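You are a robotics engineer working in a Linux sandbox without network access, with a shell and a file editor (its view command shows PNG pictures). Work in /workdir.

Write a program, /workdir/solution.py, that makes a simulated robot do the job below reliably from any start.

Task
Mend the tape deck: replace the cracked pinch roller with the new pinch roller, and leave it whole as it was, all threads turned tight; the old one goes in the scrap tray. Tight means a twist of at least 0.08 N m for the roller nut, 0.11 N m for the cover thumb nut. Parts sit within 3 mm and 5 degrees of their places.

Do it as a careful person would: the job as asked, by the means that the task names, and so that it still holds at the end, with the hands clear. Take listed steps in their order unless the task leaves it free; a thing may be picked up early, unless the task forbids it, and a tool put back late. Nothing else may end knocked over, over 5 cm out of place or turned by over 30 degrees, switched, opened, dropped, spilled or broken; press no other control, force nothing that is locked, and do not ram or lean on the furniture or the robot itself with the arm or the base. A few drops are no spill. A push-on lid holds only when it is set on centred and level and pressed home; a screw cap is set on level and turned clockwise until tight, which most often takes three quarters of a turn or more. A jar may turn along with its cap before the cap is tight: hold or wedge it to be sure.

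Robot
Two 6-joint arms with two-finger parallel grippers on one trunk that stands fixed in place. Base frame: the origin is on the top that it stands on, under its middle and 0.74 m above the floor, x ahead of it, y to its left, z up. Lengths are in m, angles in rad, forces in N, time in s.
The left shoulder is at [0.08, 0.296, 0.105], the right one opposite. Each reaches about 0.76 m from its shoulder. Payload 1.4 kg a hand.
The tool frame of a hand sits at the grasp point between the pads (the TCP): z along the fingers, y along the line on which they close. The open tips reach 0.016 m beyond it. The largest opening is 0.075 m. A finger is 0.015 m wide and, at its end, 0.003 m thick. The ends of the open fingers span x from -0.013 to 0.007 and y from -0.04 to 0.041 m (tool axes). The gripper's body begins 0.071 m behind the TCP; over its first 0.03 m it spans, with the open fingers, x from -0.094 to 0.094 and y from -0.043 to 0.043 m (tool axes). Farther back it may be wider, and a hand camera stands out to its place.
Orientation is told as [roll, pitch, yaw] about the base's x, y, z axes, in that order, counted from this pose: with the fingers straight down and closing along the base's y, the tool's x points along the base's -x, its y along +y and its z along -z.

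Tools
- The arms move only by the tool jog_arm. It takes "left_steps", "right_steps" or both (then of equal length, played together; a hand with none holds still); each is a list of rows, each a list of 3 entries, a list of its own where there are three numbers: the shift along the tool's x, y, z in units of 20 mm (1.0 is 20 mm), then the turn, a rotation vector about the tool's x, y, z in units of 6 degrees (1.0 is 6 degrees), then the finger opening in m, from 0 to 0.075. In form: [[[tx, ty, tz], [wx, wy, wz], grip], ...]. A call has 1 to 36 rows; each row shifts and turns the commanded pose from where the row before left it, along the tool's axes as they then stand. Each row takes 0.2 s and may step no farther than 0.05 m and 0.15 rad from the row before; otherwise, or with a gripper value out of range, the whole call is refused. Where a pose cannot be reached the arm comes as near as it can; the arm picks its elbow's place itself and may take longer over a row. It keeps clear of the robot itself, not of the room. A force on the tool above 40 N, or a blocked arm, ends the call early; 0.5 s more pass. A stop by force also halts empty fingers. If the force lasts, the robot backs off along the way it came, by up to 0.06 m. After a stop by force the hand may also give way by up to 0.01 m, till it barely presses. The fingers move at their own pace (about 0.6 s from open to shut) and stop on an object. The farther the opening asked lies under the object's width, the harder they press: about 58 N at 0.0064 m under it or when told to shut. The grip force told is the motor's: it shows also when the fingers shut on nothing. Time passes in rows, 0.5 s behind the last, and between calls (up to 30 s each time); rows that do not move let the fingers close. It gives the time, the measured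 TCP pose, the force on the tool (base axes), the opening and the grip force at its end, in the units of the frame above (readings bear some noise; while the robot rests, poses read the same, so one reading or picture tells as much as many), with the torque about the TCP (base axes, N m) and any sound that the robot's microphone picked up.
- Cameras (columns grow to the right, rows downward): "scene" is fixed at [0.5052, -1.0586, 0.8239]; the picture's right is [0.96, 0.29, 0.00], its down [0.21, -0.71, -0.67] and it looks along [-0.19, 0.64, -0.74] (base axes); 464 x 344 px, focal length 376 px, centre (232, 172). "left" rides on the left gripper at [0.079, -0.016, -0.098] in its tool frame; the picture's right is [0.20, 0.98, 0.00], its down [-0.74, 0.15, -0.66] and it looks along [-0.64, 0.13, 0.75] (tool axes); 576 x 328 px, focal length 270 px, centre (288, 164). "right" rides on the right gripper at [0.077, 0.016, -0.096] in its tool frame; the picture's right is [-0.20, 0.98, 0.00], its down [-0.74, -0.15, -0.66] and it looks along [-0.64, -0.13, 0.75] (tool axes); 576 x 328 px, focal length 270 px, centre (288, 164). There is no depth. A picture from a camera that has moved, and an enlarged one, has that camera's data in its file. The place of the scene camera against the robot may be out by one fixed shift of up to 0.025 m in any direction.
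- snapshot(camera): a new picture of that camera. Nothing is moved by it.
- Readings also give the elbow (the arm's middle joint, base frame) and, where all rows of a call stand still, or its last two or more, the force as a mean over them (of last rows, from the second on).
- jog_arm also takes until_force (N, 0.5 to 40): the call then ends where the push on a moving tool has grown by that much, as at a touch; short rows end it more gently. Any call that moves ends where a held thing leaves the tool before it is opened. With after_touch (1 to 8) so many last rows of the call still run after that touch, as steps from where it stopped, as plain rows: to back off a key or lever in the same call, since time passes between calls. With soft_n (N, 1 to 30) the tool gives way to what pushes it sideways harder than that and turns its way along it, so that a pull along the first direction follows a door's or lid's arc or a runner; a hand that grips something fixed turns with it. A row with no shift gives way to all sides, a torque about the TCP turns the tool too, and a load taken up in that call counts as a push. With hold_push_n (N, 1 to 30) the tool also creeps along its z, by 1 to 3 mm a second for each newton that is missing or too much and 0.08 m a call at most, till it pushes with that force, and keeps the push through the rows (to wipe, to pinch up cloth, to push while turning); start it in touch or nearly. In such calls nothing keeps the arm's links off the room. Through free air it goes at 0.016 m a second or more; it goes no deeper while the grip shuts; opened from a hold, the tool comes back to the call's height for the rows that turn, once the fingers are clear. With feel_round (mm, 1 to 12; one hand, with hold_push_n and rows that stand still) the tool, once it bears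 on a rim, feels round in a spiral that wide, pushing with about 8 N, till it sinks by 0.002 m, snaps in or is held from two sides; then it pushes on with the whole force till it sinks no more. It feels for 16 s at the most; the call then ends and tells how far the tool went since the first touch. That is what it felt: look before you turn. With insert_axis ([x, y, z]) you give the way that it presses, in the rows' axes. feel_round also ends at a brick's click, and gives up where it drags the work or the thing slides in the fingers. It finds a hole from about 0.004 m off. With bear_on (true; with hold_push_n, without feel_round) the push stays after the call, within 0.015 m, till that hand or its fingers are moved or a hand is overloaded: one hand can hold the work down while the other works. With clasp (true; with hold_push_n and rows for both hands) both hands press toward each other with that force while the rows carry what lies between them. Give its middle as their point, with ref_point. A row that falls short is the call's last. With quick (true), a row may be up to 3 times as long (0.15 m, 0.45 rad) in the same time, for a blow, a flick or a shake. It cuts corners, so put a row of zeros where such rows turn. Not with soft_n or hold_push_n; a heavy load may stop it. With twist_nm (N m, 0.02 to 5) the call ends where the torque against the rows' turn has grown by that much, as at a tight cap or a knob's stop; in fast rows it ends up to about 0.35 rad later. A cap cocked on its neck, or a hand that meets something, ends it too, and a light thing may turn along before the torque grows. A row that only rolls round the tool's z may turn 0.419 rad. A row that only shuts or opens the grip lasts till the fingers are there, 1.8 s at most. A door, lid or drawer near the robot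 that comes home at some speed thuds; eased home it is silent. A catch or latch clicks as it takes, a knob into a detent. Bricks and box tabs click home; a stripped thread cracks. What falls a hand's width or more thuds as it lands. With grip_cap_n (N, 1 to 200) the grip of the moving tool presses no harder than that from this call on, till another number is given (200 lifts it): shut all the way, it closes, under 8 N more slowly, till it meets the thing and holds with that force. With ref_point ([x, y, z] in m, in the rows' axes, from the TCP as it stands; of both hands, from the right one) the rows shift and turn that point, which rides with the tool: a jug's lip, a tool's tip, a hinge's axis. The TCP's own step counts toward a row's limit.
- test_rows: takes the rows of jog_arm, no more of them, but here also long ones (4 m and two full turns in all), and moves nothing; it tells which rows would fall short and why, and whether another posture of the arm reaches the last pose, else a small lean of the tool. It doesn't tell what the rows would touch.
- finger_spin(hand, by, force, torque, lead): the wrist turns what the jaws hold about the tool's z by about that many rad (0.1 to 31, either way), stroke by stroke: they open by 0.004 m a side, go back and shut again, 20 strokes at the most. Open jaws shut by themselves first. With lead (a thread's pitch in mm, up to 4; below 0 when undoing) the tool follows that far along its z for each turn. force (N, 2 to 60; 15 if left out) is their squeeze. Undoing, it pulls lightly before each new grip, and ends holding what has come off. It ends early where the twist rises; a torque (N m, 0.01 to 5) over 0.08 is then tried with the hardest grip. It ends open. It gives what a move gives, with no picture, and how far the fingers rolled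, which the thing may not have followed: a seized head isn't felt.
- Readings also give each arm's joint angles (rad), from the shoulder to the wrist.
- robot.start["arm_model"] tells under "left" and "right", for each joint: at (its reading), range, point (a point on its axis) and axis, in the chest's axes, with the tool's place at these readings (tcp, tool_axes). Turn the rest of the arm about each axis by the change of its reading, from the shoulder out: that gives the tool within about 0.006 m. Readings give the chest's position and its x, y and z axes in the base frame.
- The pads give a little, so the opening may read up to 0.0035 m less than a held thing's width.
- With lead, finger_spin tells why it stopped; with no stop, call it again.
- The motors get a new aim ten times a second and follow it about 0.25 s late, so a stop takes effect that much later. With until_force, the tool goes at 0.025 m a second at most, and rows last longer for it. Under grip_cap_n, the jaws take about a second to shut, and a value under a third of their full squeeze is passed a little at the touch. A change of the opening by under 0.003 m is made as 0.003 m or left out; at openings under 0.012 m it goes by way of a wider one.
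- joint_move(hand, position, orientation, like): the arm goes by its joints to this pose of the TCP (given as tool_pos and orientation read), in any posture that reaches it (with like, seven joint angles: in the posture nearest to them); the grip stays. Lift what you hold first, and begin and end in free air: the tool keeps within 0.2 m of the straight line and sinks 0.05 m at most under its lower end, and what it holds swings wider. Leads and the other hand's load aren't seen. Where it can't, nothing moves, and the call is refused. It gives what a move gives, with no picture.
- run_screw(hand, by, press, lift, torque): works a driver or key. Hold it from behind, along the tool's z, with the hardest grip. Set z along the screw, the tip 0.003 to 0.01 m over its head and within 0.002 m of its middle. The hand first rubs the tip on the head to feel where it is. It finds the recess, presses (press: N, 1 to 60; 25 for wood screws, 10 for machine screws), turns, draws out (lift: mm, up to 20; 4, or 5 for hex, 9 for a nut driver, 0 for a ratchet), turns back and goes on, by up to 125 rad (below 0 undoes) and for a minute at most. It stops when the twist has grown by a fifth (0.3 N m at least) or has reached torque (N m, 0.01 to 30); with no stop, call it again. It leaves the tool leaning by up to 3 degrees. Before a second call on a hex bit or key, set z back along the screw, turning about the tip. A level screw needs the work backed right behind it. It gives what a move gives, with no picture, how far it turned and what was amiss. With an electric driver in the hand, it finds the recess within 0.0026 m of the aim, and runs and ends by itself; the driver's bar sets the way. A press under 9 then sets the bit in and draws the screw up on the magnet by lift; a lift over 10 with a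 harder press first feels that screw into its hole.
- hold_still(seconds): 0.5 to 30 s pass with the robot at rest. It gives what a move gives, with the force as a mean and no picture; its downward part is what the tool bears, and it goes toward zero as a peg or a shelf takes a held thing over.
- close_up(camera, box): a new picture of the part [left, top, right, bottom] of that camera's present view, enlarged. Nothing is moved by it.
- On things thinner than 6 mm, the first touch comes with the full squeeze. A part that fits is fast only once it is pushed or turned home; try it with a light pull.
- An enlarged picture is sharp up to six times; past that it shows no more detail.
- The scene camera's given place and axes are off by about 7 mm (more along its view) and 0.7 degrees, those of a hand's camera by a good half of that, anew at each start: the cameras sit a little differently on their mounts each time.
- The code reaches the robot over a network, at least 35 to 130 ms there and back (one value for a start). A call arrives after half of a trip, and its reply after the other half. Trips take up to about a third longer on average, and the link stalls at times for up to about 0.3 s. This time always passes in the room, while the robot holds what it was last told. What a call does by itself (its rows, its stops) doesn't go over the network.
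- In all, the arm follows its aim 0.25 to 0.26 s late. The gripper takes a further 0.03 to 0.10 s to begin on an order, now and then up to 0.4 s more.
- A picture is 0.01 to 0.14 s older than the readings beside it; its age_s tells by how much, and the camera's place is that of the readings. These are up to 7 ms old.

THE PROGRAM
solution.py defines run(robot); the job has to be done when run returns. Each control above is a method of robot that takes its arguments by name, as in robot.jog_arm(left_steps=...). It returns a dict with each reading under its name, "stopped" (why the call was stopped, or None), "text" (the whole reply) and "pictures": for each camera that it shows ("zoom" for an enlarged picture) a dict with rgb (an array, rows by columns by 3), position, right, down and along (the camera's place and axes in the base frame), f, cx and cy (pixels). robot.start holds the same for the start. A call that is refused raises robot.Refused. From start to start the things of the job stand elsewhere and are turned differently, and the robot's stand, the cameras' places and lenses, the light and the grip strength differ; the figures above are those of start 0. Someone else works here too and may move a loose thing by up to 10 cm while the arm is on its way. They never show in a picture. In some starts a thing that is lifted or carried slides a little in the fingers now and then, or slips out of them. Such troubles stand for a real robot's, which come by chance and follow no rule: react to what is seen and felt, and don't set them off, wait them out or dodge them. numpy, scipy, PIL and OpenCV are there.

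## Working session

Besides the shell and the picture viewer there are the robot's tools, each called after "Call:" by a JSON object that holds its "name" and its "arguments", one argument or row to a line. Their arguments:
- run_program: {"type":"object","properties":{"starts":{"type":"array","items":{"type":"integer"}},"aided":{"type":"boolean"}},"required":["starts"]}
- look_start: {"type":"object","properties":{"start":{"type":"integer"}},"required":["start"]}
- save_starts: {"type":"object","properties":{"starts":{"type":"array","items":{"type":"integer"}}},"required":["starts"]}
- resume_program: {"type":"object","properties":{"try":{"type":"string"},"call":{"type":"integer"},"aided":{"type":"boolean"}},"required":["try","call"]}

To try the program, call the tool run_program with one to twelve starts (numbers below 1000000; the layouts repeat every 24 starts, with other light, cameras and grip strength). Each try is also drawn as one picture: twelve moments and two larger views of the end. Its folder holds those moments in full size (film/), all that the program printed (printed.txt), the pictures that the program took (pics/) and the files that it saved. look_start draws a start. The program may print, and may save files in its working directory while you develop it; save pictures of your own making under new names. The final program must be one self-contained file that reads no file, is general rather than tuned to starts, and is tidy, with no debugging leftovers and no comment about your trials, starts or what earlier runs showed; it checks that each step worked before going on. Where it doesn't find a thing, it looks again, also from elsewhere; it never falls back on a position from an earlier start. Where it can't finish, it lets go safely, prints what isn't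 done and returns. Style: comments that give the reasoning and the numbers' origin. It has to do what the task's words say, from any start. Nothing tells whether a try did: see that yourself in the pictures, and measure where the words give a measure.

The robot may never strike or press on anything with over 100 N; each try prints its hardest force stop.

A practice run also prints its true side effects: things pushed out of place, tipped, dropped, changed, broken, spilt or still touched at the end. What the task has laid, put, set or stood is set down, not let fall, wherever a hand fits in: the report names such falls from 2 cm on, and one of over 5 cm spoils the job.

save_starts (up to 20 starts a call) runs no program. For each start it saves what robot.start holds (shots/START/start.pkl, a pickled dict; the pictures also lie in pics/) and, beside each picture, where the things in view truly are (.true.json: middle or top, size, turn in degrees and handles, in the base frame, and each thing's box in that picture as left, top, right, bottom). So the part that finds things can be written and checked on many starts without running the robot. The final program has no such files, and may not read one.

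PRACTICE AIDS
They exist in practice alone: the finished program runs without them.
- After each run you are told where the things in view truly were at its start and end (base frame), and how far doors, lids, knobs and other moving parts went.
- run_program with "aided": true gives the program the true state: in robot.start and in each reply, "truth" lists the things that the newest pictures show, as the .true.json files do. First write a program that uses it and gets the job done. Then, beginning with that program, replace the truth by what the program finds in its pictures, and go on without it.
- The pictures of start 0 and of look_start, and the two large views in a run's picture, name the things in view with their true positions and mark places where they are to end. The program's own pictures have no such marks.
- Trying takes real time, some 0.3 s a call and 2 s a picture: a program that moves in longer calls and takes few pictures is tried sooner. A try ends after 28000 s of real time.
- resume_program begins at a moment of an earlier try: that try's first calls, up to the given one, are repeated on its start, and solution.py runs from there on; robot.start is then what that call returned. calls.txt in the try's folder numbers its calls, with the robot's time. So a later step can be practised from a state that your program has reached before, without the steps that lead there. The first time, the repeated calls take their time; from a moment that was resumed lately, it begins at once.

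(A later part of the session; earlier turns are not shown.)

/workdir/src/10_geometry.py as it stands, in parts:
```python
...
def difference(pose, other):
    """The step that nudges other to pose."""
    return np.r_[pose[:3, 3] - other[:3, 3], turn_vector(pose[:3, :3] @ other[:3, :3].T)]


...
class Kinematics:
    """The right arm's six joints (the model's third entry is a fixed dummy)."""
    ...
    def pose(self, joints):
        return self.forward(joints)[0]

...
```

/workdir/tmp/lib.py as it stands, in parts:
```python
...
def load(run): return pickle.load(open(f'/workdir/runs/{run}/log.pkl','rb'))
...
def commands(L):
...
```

```bash
cd /workdir && cat > tmp/t10.py <<'EOF'
exec(open('/workdir/tmp/lib.py').read())
run=sys.argv[1];key=sys.argv[2]
L=load(run);last=None;tot=0
for i,(n,k,r) in enumerate(L):
    if 'truth' in r:
        for t in r['truth']:
            if key in t['name'] and 'centre' in t:
                cur=(tuple(t['centre']),t['yaw'],t['tilt'])
                if cur!=last: print(i,n,cur,'M',r.get('right_moment'),'w',r.get('right_width'),{a:b for a,b in t.items() if a not in('name','centre','yaw','tilt','box','size')} if last is None else '')
                last=cur
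EOF
python3 tmp/t10.py 023_start3 "roller nut" | cut -c1-200
```

```text
155 snapshot ((0.308, -0.4, 0.099), -46.0, 0) M None w None {'foot_top_z': [0.093, 0.104]}
161 jog_arm ((0.308, -0.4, 0.099), 66.0, 0) M [0.06, 0.12, 0.04] w 0.0222 
165 jog_arm ((0.308, -0.4, 0.1), -44.0, 0) M [0.0, -0.06, -0.07] w 0.0222 
166 jog_arm ((0.308, -0.4, 0.1), -45.0, 0) M [0.01, -0.01, -0.02] w 0.0382 
169 jog_arm ((0.308, -0.4, 0.101), -153.0, 0) M [0.03, 0.04, -0.01] w 0.0222 
173 jog_arm ((0.308, -0.4, 0.101), 98.0, 0) M [0.07, -0.11, -0.03] w 0.0222 
177 jog_arm ((0.308, -0.4, 0.102), -11.0, 0) M [0.02, 0.0, 0.01] w 0.0222 
181 jog_arm ((0.308, -0.4, 0.103), -120.0, 0) M [0.07, -0.05, 0.03] w 0.0226 
185 jog_arm ((0.308, -0.4, 0.103), 130.0, 0) M [0.01, -0.04, -0.03] w 0.0226 
189 jog_arm ((0.308, -0.4, 0.104), 21.0, 0) M [0.01, -0.02, -0.03] w 0.0226 
193 jog_arm ((0.308, -0.4, 0.105), -90.0, 0) M [-0.03, -0.04, 0.0] w 0.023 
198 jog_arm ((0.308, -0.4, 0.105), -89.0, 0) M [0.03, -0.01, -0.01] w 0.023 
199 jog_arm ((0.307, -0.399, 0.105), 160.0, 1) M [-0.03, -0.01, 0.01] w 0.023 
200 jog_arm ((0.307, -0.399, 0.105), 160.0, 0) M [0.0, 0.0, 0.03] w 0.0378 
202 jog_arm ((0.308, -0.4, 0.105), 159.0, 0) M [0.0, 0.04, 0.0] w 0.023 
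203 jog_arm ((0.308, -0.4, 0.11), 159.0, 1) M [0.0, 0.0, -0.06] w 0.023 
204 jog_arm ((0.307, -0.399, 0.109), 159.0, 1) M [0.0, 0.04, 0.02] w 0.023 
206 jog_arm ((0.368, -0.476, 0.087), -103.0, 1) M [-0.01, 0.0, 0.01] w 0.023 
209 jog_arm ((0.368, -0.476, 0.074), -103.0, 0) M [-0.04, 0.02, 0.01] w 0.023 
210 jog_arm ((0.368, -0.475, 0.074), -103.0, 0) M [-0.01, -0.02, -0.03] w 0.0378 
324 jog_arm ((0.368, -0.475, 0.074), -104.0, 0) M [0.01, -0.01, 0.03] w 0.0226 
327 jog_arm ((0.308, -0.399, 0.118), -55.0, 1) M [-0.04, 0.01, 0.03] w 0.0226 
330 jog_arm ((0.308, -0.399, 0.108), -55.0, 0) M [0.0, -0.02, 0.01] w 0.0226 
333 jog_arm ((0.308, -0.399, 0.109), -55.0, 0) M [0.01, -0.02, 0.0] w 0.0226 
336 jog_arm ((0.308, -0.399, 0.105), -57.0, 0) M [0.12, -0.03, -0.02] w 0.0226 
337 jog_arm ((0.308, -0.4, 0.105), -57.0, 0) M [0.12, 0.01, 0.02] w 0.0226 
338 jog_arm ((0.308, -0.4, 0.105), -55.0, 0) M [0.0, 0.0, 0.02] w 0.0386 
344 jog_arm ((0.308, -0.4, 0.104), 58.0, 0) M [0.05, 0.05, -0.03] w 0.023 
350 jog_arm ((0.308, -0.4, 0.103), 174.0, 0) M [0.11, 0.08, -0.03] w 0.0222 
356 jog_arm ((0.308, -0.4, 0.103), -75.0, 0) M [0.03, 0.06, 0.02] w 0.0222 
362 jog_arm ((0.308, -0.399, 0.102), 34.0, 0) M [0.08, 0.02, 0.02] w 0.0226 
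363 jog_arm ((0.308, -0.4, 0.102), 34.0, 0) M [0.02, 0.0, -0.01] w 0.0386 
368 jog_arm ((0.308, -0.4, 0.101), 143.0, 0) M [-0.05, -0.02, 0.06] w 0.0226 
375 jog_arm ((0.308, -0.4, 0.101), -109.0, 0) M [0.0, 0.04, 0.06] w 0.0226 
382 jog_arm ((0.308, -0.4, 0.1), -1.0, 0) M [0.05, 0.02, 0.02] w 0.0226 
388 jog_arm ((0.308, -0.4, 0.099), 108.0, 0) M [0.02, 0.04, 0.03] w 0.0226 
389 jog_arm ((0.308, -0.4, 0.099), 107.0, 0) M [-0.01, 0.02, 0.01] w 0.0374 
394 jog_arm ((0.308, -0.4, 0.099), -56.0, 0) M [-0.06, 0.03, -0.06] w 0.023 
406 jog_arm ((0.308, -0.399, 0.099), -56.0, 0) M [0.12, 0.13, 0.04] w 0.0226 
408 jog_arm ((0.308, -0.4, 0.099), -56.0, 0) M [0.01, 0.04, 0.14] w 0.0218 
```

```bash
cd /workdir && for s in 5 14 15; do echo == $s; python3 tmp/t10.py 023_start$s "roller nut" | cut -c1-100 | awk 'NR==1{print} {a[NR]=$0} END{for(i=NR-16;i<=NR;i++)print a[i]}' | grep -E "0\.105|0\.099|0\.106"; done; python3 tmp/t10.py 023_start3 "thumb" | grep "0.248, -0.33" | awk '!s[$3$4$5$6]++' | cut -c1-100; ls runs | head -30 | tr '\n' ' '
```

```text
== 5
167 snapshot ((0.309, -0.398, 0.099), -45.0, 0) M None w None {'foot_top_z': [0.093, 0.104]}
367 jog_arm ((0.309, -0.398, 0.105), -67.0, 0) M [-0.08, -0.06, -0.05] w 0.0223 
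369 jog_arm ((0.309, -0.398, 0.105), -68.0, 0) M [0.01, 0.03, 0.03] w 0.0383 
420 jog_arm ((0.309, -0.398, 0.099), 120.0, 0) M [-0.05, -0.05, 0.03] w 0.023 
421 jog_arm ((0.309, -0.398, 0.099), 121.0, 0) M [-0.03, -0.02, 0.01] w 0.0382 
427 jog_arm ((0.309, -0.398, 0.099), -70.0, 0) M [0.03, 0.01, -0.05] w 0.0225 
== 14
153 snapshot ((0.308, -0.4, 0.099), -46.0, 0) M None w None {'foot_top_z': [0.093, 0.104]}
345 jog_arm ((0.308, -0.4, 0.105), -80.0, 0) M [-0.03, 0.01, 0.0] w 0.023 
398 jog_arm ((0.308, -0.4, 0.099), 113.0, 0) M [0.11, 0.01, 0.0] w 0.0223 
399 jog_arm ((0.308, -0.4, 0.099), 114.0, 0) M [-0.01, 0.02, -0.04] w 0.0385 
407 jog_arm ((0.308, -0.4, 0.099), -81.0, 0) M [-0.01, -0.02, -0.15] w 0.0234 
417 jog_arm ((0.308, -0.4, 0.099), -82.0, 0) M [-0.18, -0.04, 0.27] w 0.022 
== 15
156 snapshot ((0.307, -0.4, 0.099), -46.0, 0) M None w None {'foot_top_z': [0.093, 0.104]}
358 jog_arm ((0.307, -0.4, 0.105), -67.0, 0) M [-0.14, -0.08, 0.0] w 0.0224 
360 jog_arm ((0.307, -0.4, 0.105), -68.0, 0) M [0.03, 0.01, 0.02] w 0.0383 
412 jog_arm ((0.307, -0.4, 0.099), 129.0, 0) M [0.03, 0.01, -0.02] w 0.0231 
419 jog_arm ((0.307, -0.4, 0.099), -68.0, 0) M [-0.04, 0.02, -0.17] w 0.0224 
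420 jog_arm ((0.307, -0.4, 0.099), -66.0, 0) M [0.0, -0.03, -0.03] w 0.0386 
430 jog_arm ((0.307, -0.4, 0.099), -69.0, 0) M [-0.15, -0.02, 0.3] w 0.0228 
0 start ((0.248, -0.332, 0.116), -46.0, 0) M [0.01, -0.01, 0.01] w 0.0749 {'foot_top_z': [0.11, 0.12
23 jog_arm ((0.248, -0.332, 0.117), 80.0, 0) M [-0.08, -0.01, 0.01] w 0.0215 
27 jog_arm ((0.248, -0.332, 0.117), -26.0, 0) M [0.02, -0.08, -0.02] w 0.0215 
31 jog_arm ((0.248, -0.332, 0.118), -133.0, 0) M [0.05, -0.09, 0.01] w 0.0215 
35 jog_arm ((0.248, -0.332, 0.118), 120.0, 0) M [0.02, 0.15, 0.02] w 0.0215 
36 jog_arm ((0.248, -0.332, 0.118), 121.0, 0) M [0.03, 0.0, 0.02] w 0.0374 
39 jog_arm ((0.248, -0.332, 0.119), 12.0, 0) M [0.03, 0.11, 0.03] w 0.0215 
43 jog_arm ((0.248, -0.332, 0.12), -95.0, 0) M [0.03, 0.07, 0.03] w 0.0215 
44 jog_arm ((0.248, -0.332, 0.12), -94.0, 0) M [-0.01, -0.01, -0.01] w 0.0374 
48 jog_arm ((0.248, -0.332, 0.12), 157.0, 0) M [-0.01, 0.08, 0.04] w 0.0215 
52 jog_arm ((0.248, -0.332, 0.12), 156.0, 0) M [0.06, 0.02, 0.0] w 0.0215 
53 jog_arm ((0.248, -0.332, 0.121), 48.0, 0) M [0.06, -0.1, 0.05] w 0.0215 
58 jog_arm ((0.248, -0.332, 0.121), -60.0, 0) M [0.01, 0.03, 0.05] w 0.0215 
64 jog_arm ((0.248, -0.332, 0.121), -61.0, 0) M [-0.02, -0.06, 0.02] w 0.0215 
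68 jog_arm ((0.248, -0.332, 0.121), -169.0, 0) M [0.04, 0.02, 0.0] w 0.0215 
452 jog_arm ((0.248, -0.332, 0.13), -11.0, 1) M [0.04, -0.01, -0.03] w 0.0215 
455 jog_arm ((0.248, -0.332, 0.124), -11.0, 3) M [-0.02, 0.0, -0.04] w 0.0215 
456 jog_arm ((0.248, -0.332, 0.121), -13.0, 0) M [-0.02, -0.04, -0.02] w 0.0215 
463 jog_arm ((0.248, -0.332, 0.121), 91.0, 0) M [0.04, 0.0, 0.01] w 0.0222 
469 jog_arm ((0.248, -0.332, 0.12), -166.0, 0) M [0.06, 0.03, 0.03] w 0.0218 
475 jog_arm ((0.248, -0.332, 0.12), -64.0, 0) M [0.04, -0.04, 0.06] w 0.0215 
481 jog_arm ((0.248, -0.332, 0.119), 41.0, 0) M [0.02, -0.02, -0.01] w 0.0215 
487 jog_arm ((0.248, -0.332, 0.118), 148.0, 0) M [-0.06, -0.08, 0.01] w 0.0215 
494 jog_arm ((0.248, -0.332, 0.118), -104.0, 0) M [-0.05, -0.08, 0.0] w 0.0215 
501 jog_arm ((0.248, -0.332, 0.117), 4.0, 0) M [-0.03, -0.1, -0.01] w 0.0215 
507 jog_arm ((0.248, -0.332, 0.117), 112.0, 0) M [-0.04, -0.11, -0.01] w 0.0215 
514 jog_arm ((0.248, -0.332, 0.116), -21.0, 0) M [0.07, -0.04, -0.19] w 0.0218 
524 jog_arm ((0.248, -0.332, 0.116), -25.0, 0) M [0.09, 0.13, 0.09] w 0.0218 
525 jog_arm ((0.248, -0.332, 0.116), -28.0, 0) M [-0.16, -0.02, 0.23] w 0.0218 
526 jog_arm ((0.248, -0.332, 0.116), -31.0, 0) M [0.09, 0.08, 0.24] w 0.0218 
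002_start1 004_start12 005_start0 006_start1 006_start12 006_start2 006_start3 006_start5 006_start8 007_start1 008_start1 009_start1 010_start1 010_start2 011_start1 011_start2 011_start3 011_start4 012_start1 012_start3 013_start1 014_start1 015_start11 015_start17 015_start19 015_start20 015_start6 015_start9 016_start1 016_start2 
```

```bash
cd /workdir && grep -E "turned|!!|pull|=====|Fail" runs/023_start11/trace.txt | cut -c1-170 | sed -E 's/: the torque grew.*//' | tail -62 | head -44; for s in 0 1 2 3 5 14 15 19 20; do echo -n "$s: "; grep -c "torque grew" runs/023_start$s/trace.txt; done
```

```text
[5 6s] ===== 1 measure the arm against the deck
[15 22s] ===== 2 take off the left thumb nut
[23 33s] turned 0.41 err [ 0.1 -0.4 -0.4] yaw 163.8 tilt [-0.3 -0.1] F -0.6 0.2 0.7 M 0.0 0.01 0.0 w 21.5 21.2
[27 46s] turned 1.13 err [ 0.7 -0.6 -1.3] yaw 163.9 tilt [-0.5 -0.3] F -0.6 -0.8 -0.4 M 0.02 -0.12 0.01 w 21.5 25.4
[32 61s] turned 1.84 err [ 0.1 -0.3  0.4] yaw 163.8 tilt [-1.2 -0.2] F 0.2 0.2 0.2 M 0.07 -0.18 0.01 w 21.5 26.1
[37 75s] turned 2.56 err [-0.2 -0.4 -1. ] yaw 164.1 tilt [-0.9 -0.1] F -1.3 -0.4 0.2 M 0.0 -0.16 0.07 w 21.1 25.9
[42 89s] turned 3.28 err [-0.1 -0.4 -0.7] yaw 164.3 tilt [-1.2 -0.1] F -1.5 1.9 0.6 M 0.01 -0.04 0.03 w 21.1 25.9
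[47 104s] turned 4.00 err [ 0.1 -0.4 -0.2] yaw 164.1 tilt [-1.2  0.2] F 0.0 1.0 1.8 M 0.04 -0.04 -0.01 w 21.1 25.5
[52 118s] turned 4.71 err [ 0.3 -0.7 -0.7] yaw 164.2 tilt [-0.7 -0.1] F -0.4 0.9 0.8 M 0.04 -0.04 0.0 w 21.1 25.7
[57 132s] turned 5.43 err [-0.1 -0.3 -0.9] yaw 164.2 tilt [-1.1 -0.3] F -0.2 -0.4 1.7 M 0.04 0.01 0.05 w 21.5 25.9
[62 146s] turned 6.15 err [-0.  -0.3 -0.6] yaw 164.4 tilt [-1.1  0.4] F -1.2 -0.6 1.6 M 0.01 -0.17 -0.03 w 21.5 26.0
[67 157s] pull 1.4 err [ 0.6 -0.3  1.4] yaw -93.9 tilt [ 1.2 -2.3] F 1.6 -1.0 -3.5 M 0.12 0.05 0.02 w 21.8 21.8
[69 164s] turned 6.87 err [ 0.6 -0.6 -0. ] yaw 164.4 tilt [-1.  -0.4] F -0.6 1.1 2.1 M -0.02 -0.01 0.02 w 21.5 26.3
[74 174s] pull 6.2 err [-1.2 -0.1  6.2] yaw -93.8 tilt [ 1.5 -3.1] F 0.0 0.5 0.0 M 0.01 0.01 0.02 w 21.8 21.1
[84 185s] ===== 3 take off the right thumb nut
[95 200s] turned 0.38 err [-1.8  1.6 -1.2] yaw 141.9 tilt [ 0.1 -0.1] F -0.1 0.0 -1.4 M -0.03 -0.16 0.01 w 21.1 20.6
[99 212s] turned 1.06 err [-1.   0.4 -1.1] yaw 142.0 tilt [-0.2  0.2] F 0.2 0.7 -0.5 M -0.01 -0.07 0.04 w 21.1 26.3
[103 221s]    !! jog_arm {'stopped': 'stopped in row 3 (right hand)
[103 221s] turned 1.07 err [ 0.9 -1.   1.1] yaw -97.0 tilt [ 0.  -0.5] F 0.9 -1.7 1.8 M -0.01 -0.01 0.07 w 21.8 22.7
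[109 231s]    !! jog_arm {'stopped': 'stopped in row 3 (right hand)
[109 231s] turned 1.09 err [ 1.2 -0.  -0.4] yaw -96.0 tilt [-0.1 -0.4] F 0.5 -0.9 2.3 M -0.01 -0.02 0.12 w 21.8 22.9
[115 241s]    !! jog_arm {'stopped': 'stopped in row 3 (right hand)
[115 241s] turned 1.11 err [ 1.4  0.9 -0.3] yaw -93.5 tilt [-0.  -0.8] F 1.4 -0.4 2.2 M 0.04 0.08 0.08 w 22.1 24.5
[121 252s]    !! jog_arm {'stopped': 'stopped in row 3 (right hand)
[121 252s] turned 1.12 err [1.1 0.3 0.1] yaw -96.3 tilt [ 0.2 -0.8] F 0.7 -0.9 2.1 M 0.0 0.08 0.09 w 21.8 23.1
[128 263s]    !! jog_arm {'stopped': 'stopped in row 3 (right hand)
[128 263s] turned 1.13 err [ 1.1 -0.9 -0.3] yaw -96.6 tilt [ 0.2 -0.6] F -0.1 0.0 3.2 M -0.01 -0.01 0.08 w 21.8 22.2
[135 274s]    !! jog_arm {'stopped': 'stopped in row 3 (right hand)
[135 274s] turned 1.15 err [ 1.4 -0.2 -0.6] yaw -93.9 tilt [-0.  -0.3] F 2.0 -1.4 2.0 M 0.0 0.03 0.08 w 22.1 24.3
[140 284s]    !! jog_arm {'stopped': 'stopped in row 3 (right hand)
[140 284s] turned 1.17 err [ 1.7  0.2 -0.4] yaw -95.6 tilt [-0.  -0.2] F 1.4 -0.2 1.8 M -0.01 0.05 0.12 w 21.8 23.1
[146 294s]    !! jog_arm {'stopped': 'stopped in row 3 (right hand)
[146 294s] turned 1.18 err [ 1.1 -1.1 -0.3] yaw -96.4 tilt [ 0.2 -0.5] F 0.5 -1.1 1.9 M 0.0 0.03 0.07 w 21.8 23.1
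[152 304s]    !! jog_arm {'stopped': 'stopped in row 3 (right hand)
[152 304s] turned 1.19 err [ 1.5 -0.3 -0.9] yaw -95.8 tilt [ 0.1 -0.3] F 0.8 -1.1 2.6 M -0.01 0.03 0.07 w 21.8 23.9
[158 315s]    !! jog_arm {'stopped': 'stopped in row 3 (right hand)
[158 315s] turned 1.22 err [1.3 0.6 0.2] yaw -93.1 tilt [ 0.  -0.8] F 1.2 -0.9 2.9 M 0.01 0.07 0.1 w 22.1 24.6
[164 325s]    !! jog_arm {'stopped': 'stopped in row 3 (right hand)
[164 325s] turned 1.23 err [ 1.4  0.4 -0.8] yaw -97.0 tilt [-0.  -0.3] F 1.6 -0.8 2.1 M -0.04 0.02 0.04 w 21.8 23.3
[169 334s]    !! jog_arm {'stopped': 'stopped in row 3 (right hand)
[169 334s] turned 1.24 err [ 1.1 -0.7 -1.3] yaw -95.4 tilt [ 0. -0.] F 0.3 0.7 2.2 M -0.04 -0.03 0.08 w 21.8 24.7
[175 345s]    !! jog_arm {'stopped': 'stopped in row 3 (right hand)
[175 345s] turned 1.26 err [ 1.3 -0.   0. ] yaw -97.2 tilt [-0.2 -0.5] F 0.8 -0.3 3.2 M 0.0 0.0 0.07 w 21.8 23.1
[181 355s]    !! jog_arm {'stopped': 'stopped in row 3 (right hand)
0: 2
1: 0
2: 2
3: 3
5: 3
14: 3
15: 3
19: 0
20: 0
```

```bash
cd /workdir && cat > tmp/t11.py <<'EOF'
exec(open('/workdir/tmp/lib.py').read())
for run in sys.argv[1:]:
    L=load(run);C=commands(L);out=[]
    for i,(n,k,r) in enumerate(L):
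        if n=='jog_arm' and 'twist_nm' in k:
            p=L[i-1][2]
            if 'right_moment' not in p: continue
            qs,m=C[i];m0=C[i-1][1] if i-1 in C else m
            out.append('%d%s%s M0 %.2f q7 %.2f rows %s'%(i,'S' if r['stopped'] else '', 'q' if k.get('quick') else '',p['right_moment'][2],p['right_joint angles'][6],np.round([x[1][2]*6 for x in k['right_steps'][:4]],1)))
    print(run);print('\n'.join(out[:int(os.environ.get('N',14))]))
EOF
python3 tmp/t11.py 023_start11 023_start3
```

```text
023_start11
32q M0 0.00 q7 2.02 rows [-10.  -12.2 -14.7 -13.8]
37q M0 0.01 q7 2.02 rows [ -9.9 -12.1 -14.7 -13.8]
42q M0 0.02 q7 2.03 rows [ -9.9 -12.1 -14.7 -13.8]
47q M0 0.00 q7 2.02 rows [-10.  -12.1 -14.7 -13.8]
52q M0 -0.01 q7 2.02 rows [ -9.9 -12.1 -14.7 -13.8]
57q M0 0.03 q7 2.02 rows [-10.  -12.1 -14.7 -13.8]
62q M0 -0.02 q7 2.03 rows [-10.  -12.2 -14.7 -13.8]
69q M0 0.01 q7 2.02 rows [ -9.9 -12.1 -14.7 -13.8]
103Sq M0 -0.02 q7 1.98 rows [-10.2 -12.8 -15.7 -14.8]
109Sq M0 -0.03 q7 1.99 rows [ -9.9 -12.8 -15.7 -14.8]
115Sq M0 -0.03 q7 1.99 rows [-10.  -12.8 -15.7 -14.8]
121Sq M0 0.00 q7 1.99 rows [-10.  -12.8 -15.7 -14.7]
128Sq M0 -0.01 q7 1.98 rows [-10.2 -12.8 -15.7 -14.7]
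135Sq M0 -0.01 q7 1.98 rows [-10.3 -12.8 -15.7 -14.7]
023_start3
31q M0 -0.01 q7 2.02 rows [ -9.9 -12.7 -15.4 -14.5]
35q M0 -0.01 q7 2.02 rows [-10.  -12.7 -15.4 -14.5]
39q M0 0.01 q7 2.01 rows [-10.2 -12.7 -15.4 -14.5]
43q M0 0.02 q7 2.02 rows [-10.3 -12.7 -15.4 -14.5]
48q M0 -0.03 q7 2.01 rows [-10.3 -12.7 -15.4 -14.4]
53q M0 0.00 q7 2.01 rows [-10.3 -12.7 -15.4 -14.4]
58q M0 -0.01 q7 2.01 rows [-10.4 -12.7 -15.4 -14.4]
65q M0 0.02 q7 2.00 rows [-10.6 -12.7 -15.4 -14.5]
94q M0 -0.01 q7 1.98 rows [-10.3 -12.8 -15.7 -14.8]
98q M0 -0.01 q7 1.98 rows [-10.3 -12.8 -15.7 -14.8]
102q M0 -0.03 q7 1.98 rows [-10.2 -12.8 -15.7 -14.8]
106q M0 -0.05 q7 1.98 rows [-10.4 -12.8 -15.7 -14.8]
110q M0 -0.03 q7 1.98 rows [-10.2 -12.8 -15.7 -14.8]
115q M0 0.00 q7 1.98 rows [-10.3 -12.8 -15.7 -14.8]
```

```bash
cd /workdir && cat > tmp/t12.py <<'EOF'
exec(open('/workdir/tmp/lib.py').read())
for s in (3,5,14,15,11,0,1):
    L=load('023_start%d'%s);K=Kinematics(L[0][2]);e=[]
    C=commands(L)
    for i,(qs,m) in C.items():
        r=L[i][2]
        if len(qs)>3 and not r['stopped']:
            e.append((np.linalg.norm(difference(K.pose(qs[-1]),K.pose(m))[:3])*1e3,i,np.linalg.norm(r['right_ft_force'])))
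    e=np.array(e);print(s,len(e),np.percentile(e[:,0],[50,90,99]).round(1),[(round(a,1),int(b),round(c,1)) for a,b,c in e[np.argsort(-e[:,0])[:5]]], 'Fmax',np.percentile(e[:,2],[50,90,99,100]).round(1))
EOF
python3 tmp/t12.py; grep -h "^\[[0-9]* [0-9]*s\] at " runs/023_start{3,5,14,15}/trace.txt | head -3; for s in 3 5 14 15; do grep -B9 "\] at " runs/023_start$s/trace.txt | grep -c pulse; done
```

```text
3 225 [ 5.2 10.2 15.1] [(np.float64(19.0), 253, np.float64(1.4)), (np.float64(15.4), 257, np.float64(0.9)), (np.float64(15.2), 413, np.float64(1.2)), (np.float64(14.5), 415, np.float64(0.9)), (np.float64(12.2), 529, np.float64(1.0))] Fmax [1.  2.1 5.  5.7]
5 225 [ 2.4  8.7 11.3] [(np.float64(25.6), 280, np.float64(2.4)), (np.float64(13.5), 442, np.float64(1.9)), (np.float64(11.4), 614, np.float64(0.9)), (np.float64(10.9), 572, np.float64(1.1)), (np.float64(10.5), 602, np.float64(2.0))] Fmax [1.1 2.3 3.9 5.4]
14 220 [ 1.9 10.6 14. ] [(np.float64(17.1), 421, np.float64(1.0)), (np.float64(15.9), 423, np.float64(1.3)), (np.float64(14.1), 445, np.float64(1.0)), (np.float64(13.6), 442, np.float64(0.5)), (np.float64(11.9), 466, np.float64(0.9))] Fmax [1.  2.  3.8 4.7]
15 219 [ 2.8 11.8 14. ] [(np.float64(16.6), 260, np.float64(1.2)), (np.float64(14.1), 597, np.float64(1.5)), (np.float64(14.0), 622, np.float64(2.3)), (np.float64(13.8), 554, np.float64(2.9)), (np.float64(13.8), 268, np.float64(2.0))] Fmax [1.1 2.1 3.8 7.5]
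11 85 [1.6 4.  6.5] [(np.float64(7.3), 67, np.float64(4.0)), (np.float64(6.4), 75, np.float64(1.3)), (np.float64(5.1), 99, np.float64(0.9)), (np.float64(5.1), 95, np.float64(1.4)), (np.float64(4.8), 85, np.float64(1.4))] Fmax [1.1 1.7 4.1 4.6]
0 199 [ 4.2  6.  12.3] [(np.float64(72.7), 582, np.float64(2.6)), (np.float64(14.5), 274, np.float64(3.1)), (np.float64(12.3), 585, np.float64(1.2)), (np.float64(11.4), 569, np.float64(1.5)), (np.float64(11.0), 566, np.float64(0.4))] Fmax [1.  2.  4.2 7.7]
1 114 [1.8 4.  7.4] [(np.float64(9.3), 257, np.float64(0.7)), (np.float64(7.5), 230, np.float64(2.1)), (np.float64(6.7), 63, np.float64(5.2)), (np.float64(6.7), 124, np.float64(2.3)), (np.float64(6.4), 261, np.float64(1.4))] Fmax [1.  2.2 4.6 5.2]
[21 28s] at left thumb nut err [ 0.4  0.4 -0.4] yaw 36.6 tilt [ 0.1 -0.1] F 0.9 0.5 -0.4 M 0.01 0.02 0.02 w 37.1 0.0
[84 184s] at right thumb nut err [-0.5 -0.4 -0.9] yaw 21.4 tilt [0.1 0.1] F 0.3 -0.7 0.1 M 0.01 0.02 -0.03 w 37.4 0.0
[144 333s] at head cover err [-0.3  0.  -0.7] yaw 1.3 tilt [-0.2  0.5] F 0.7 0.1 -0.4 M -0.03 0.01 -0.04 w 70.6 0.0
21
13
18
22
```

```bash
cd /workdir && for s in 0 2; do grep -n -E "===== 13" -A40 runs/023_start$s/trace.txt | grep -v "look\|search" | cut -c1-190 | head -28; echo; done
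```

```text
479:[564 981s] ===== 13 screw on the right thumb nut
480-[565 981s] chose room 4 lean 0 roll -50
483-[568 984s]   fit right thumb nut 0.95 74/78 [65.6 63.7 68.5] d [ 0.8 -0.  -0. ] [0. 0. 0.]
485-[571 988s]     pulse [-3.5 -3.  -0.6 -0.3] [ 0.  18.3  7.  -0. ] [-1.1  2.   2.9  0.1] [0.8, 1.81, 1.82, 1.4]
486-[572 988s]     pulse [-3.3 -2.3 -0.9 -0.3] [ 3.8 16.1  4.2 -0. ] [1.  1.5 0.4 2. ] [0.85, 2.13, 1.97, 1.4]
487-[573 989s]     pulse [-3.  -2.2 -0.6 -0.2] [ 0.  15.1  4.2 -0. ] [-0.1 -0.1  0.6  0. ] [0.85, 2.4, 2.11, 1.4]
488-[574 990s]     pulse [-3.1 -2.1 -0.6 -0.2] [ 0.  15.2  3.6 -0. ] [ 0.4  1.7  0.2 -0. ] [0.85, 2.4, 2.23, 1.4]
489-[575 991s]     pulse [-2.7 -1.9 -0.5 -0.2] [ 0.  13.5  3.4 -0. ] [ 0.2  0.2 -2.  -1.9] [0.85, 2.4, 2.4, 1.4]
490-[576 992s]     pulse [-2.5 -2.1 -0.5 -0.3] [ 0.  13.1  5.  -0. ] [ 0.   0.9  3.6 -0. ] [0.85, 2.4, 2.4, 1.4]
491-[577 993s]     pulse [-2.6 -1.5 -0.4 -0.3] [ 0.  12.2  0.  -0. ] [ 0.4  0.8 -3.4  0. ] [0.85, 2.4, 2.4, 1.4]
492-[578 994s]     pulse [-2.1 -1.9 -0.4 -0.3] [ 0.  11.4  4.8 -0. ] [-0.6  0.3  2.6  0. ] [0.85, 2.4, 2.4, 1.4]
493-[578 994s] at right thumb nut err [2.3 1.5 0.5] yaw -18.8 tilt [-0.  -0.4] F 3.1 0.0 0.6 M 0.02 0.07 0.12 w 37.0 0.0
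495-[581 996s]   fit right thumb nut 0.53 33/78 [64.7 60.8 68.4] d [-0.9 -2.9 -0. ] [0. 0. 0.]
496-[581 996s] holds p [63.  61.4 87.6] yaw -18.7 tilt [-1.1  0.6] F 0.0 0.7 0.7 M -0.02 -0.06 0.0 w 22.1 22.1 held [-1.8  3.4 19.1]
497-[582 997s]    !! jog_arm {'right hand out of reach, approached as far as the arm can': 'row 3 (row 3: joint 4 at its end (1 is at the shoulder); short by 0.014 m and 0.035 rad)'}
498-[583 997s] chose room 6 lean 1 roll 110
499-[584 998s]    !! jog_arm {'right hand out of reach, approached as far as the arm can': 'row 1 (row 1: joint 4 at its end (1 is at the shoulder); short by 0.015 m and 0.087 rad)'}
501-[587 1003s]   fit right thumb nut 0.89 56/78 [-1.8  0.3 19.1] d [-0.  -3.1  0. ] [-0.   0.  -0.1]
502-[587 1003s]   fit right thumb nut 0.19 12/78 [-1.4  3.2 18.9] d [ 0.5 -0.3 -0.2] [-0.   0.3 -0. ]
503-[588 1006s] down p [67.1 62.4 87.1] yaw 141.4 tilt [-0.  -0.3] F 1.0 0.7 7.6 M 0.04 0.07 -0.02 w 21.9 21.0 [-2.4 -3.1 -0.4]
506-[591 1007s]   fit right thumb nut 0.97 76/78 [65.6 63.  68.5] d [-0.   0.1  0. ] [ 0.  0. -0.]
507-[592 1009s] ^^^^^^^^^^^^^^^^^^^^^^^^^^^^^^^
508-                    lambda: part.on_pin() and part.place[2, 3] < part.rest + 1.2 * MM)
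509-                    ^^^^^^^^^^^^^^^^^^^^^^^^^^^^^^^^^^^^^^^^^^^^^^^^^^^^^^^^^^^^^^^^^^
510-  File "solution.py", line 1286, in shift
511-    put()
512-    ~~~^^
513-  File "solution.py", line 1436, in <lambda>

465:[545 983s] ===== 13 screw on the right thumb nut
466-[546 983s] chose room 6 lean 0 roll -50
469-[549 987s]   fit right thumb nut 0.86 67/78 [64.1 65.1 68.5] d [ 0.9 -0.1  0. ] [-0.  0.  0.]
471-[552 990s]     pulse [-3.4 -2.7  1.3 -0.1] [-3.1 17.8  6.1 -0. ] [-0.4  1.5  1.4 -0.1] [1.44, 1.91, 1.55, 1.52]
472-[553 991s]     pulse [-3.2 -2.4  1.2 -0.1] [-2.7 16.4  4.7 -0. ] [ 1.1  2.  -3.6 -3. ] [1.51, 2.23, 1.85, 1.52]
473-[554 992s]     pulse [-2.4 -2.6  1.3 -0.3] [-3.8 14.   7.6 -0. ] [-1.1  0.6  4.9  2. ] [1.56, 2.4, 1.96, 1.52]
474-[555 993s]     pulse [-2.7 -1.9  1.1 -0.2] [-2.7 13.6  3.2 -0. ] [-3.4  5.1  0.1 -0.1] [1.55, 2.4, 2.08, 1.52]
475-[556 994s]     pulse [-1.6 -1.4 -0.1 -0.2] [ 0.   8.6  3.1 -0. ] [ 0.4  0.2  2.6 -0. ] [1.55, 2.4, 2.09, 1.52]
476-[557 996s]     pulse [-1.8 -0.9  0.1 -0.2] [ 0.   8.3  0.  -0. ] [-0.4  0.3  0.8 -0. ] [1.55, 2.4, 2.09, 1.52]
477-[558 997s]     pulse [-1.8 -0.8  0.  -0.2] [ 0.  8. -0. -0.] [-0.4  0.1  1.5  2. ] [1.55, 2.4, 2.09, 1.52]
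478-[559 998s]     pulse [-1.9 -0.7 -0.1 -0.1] [ 0.   8.3 -0.   0. ] [ 0.5  0.9 -1.2  0.9] [1.55, 2.4, 2.09, 1.52]
479-[559 998s] at right thumb nut err [ 1.6  0.8 -0. ] yaw -19.1 tilt [ 0.1 -0.4] F 2.1 -0.5 -0.5 M -0.01 0.07 0.09 w 37.2 0.0
481-[562 999s]   fit right thumb nut 0.58 36/78 [63.2 62.5 68.5] d [-0.9 -2.6 -0. ] [-0.  0. -0.]
482-[562 999s] holds p [60.9 63.5 87.5] yaw -19.0 tilt [-0.7  0.7] F 0.8 -0.2 0.8 M 0.0 -0.03 0.01 w 21.8 21.5 held [-2.7  0.2 19. ]
483-[563 1001s]    !! jog_arm {'right hand out of reach, approached as far as the arm can': 'row 3 (row 3: joint 4 at its end (1 is at the shoulder); short by 0.01 m and 0.035 rad)'}
484-[564 1001s] chose room 7 lean 1 roll -50
485-[565 1002s]    !! jog_arm {'right hand out of reach, approached as far as the arm can': 'row 1 (row 1: joint 4 at its end (1 is at the shoulder); short by 0.007 m and 0.052 rad)'}
487-[568 1004s]   fit right thumb nut 0.55 34/78 [-2.7  0.2 19. ] d [-0.  0.  0.] [ 0.  0. -0.]
488-[568 1004s]   fit right thumb nut 0.55 34/78 [-2.5  0.2 18.8] d [ 0.2  0.1 -0.1] [ 0.   0.7 -0. ]
489-[569 1006s] down p [60.7 61.6 86.7] yaw -19.3 tilt [-1.6  1.6] F 1.9 -1.8 7.0 M -0.03 0.0 -0.01 w 21.8 21.3 [-3.3 -3.6 -0.8]
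492-[572 1008s]   fit right thumb nut 0.66 44/78 [62.7 60.8 68.5] d [-0.   0.4 -0. ] [ 0.  0. -0.]
493-[573 1010s] ^^^^^^^^^^^^^^^^^^^^^^^^^^^^^^^
494-                    lambda: part.on_pin() and part.place[2, 3] < part.rest + 1.2 * MM)
495-                    ^^^^^^^^^^^^^^^^^^^^^^^^^^^^^^^^^^^^^^^^^^^^^^^^^^^^^^^^^^^^^^^^^^
496-  File "solution.py", line 1286, in shift
497-    put()
498-    ~~~^^
499-  File "solution.py", line 1436, in <lambda>
```

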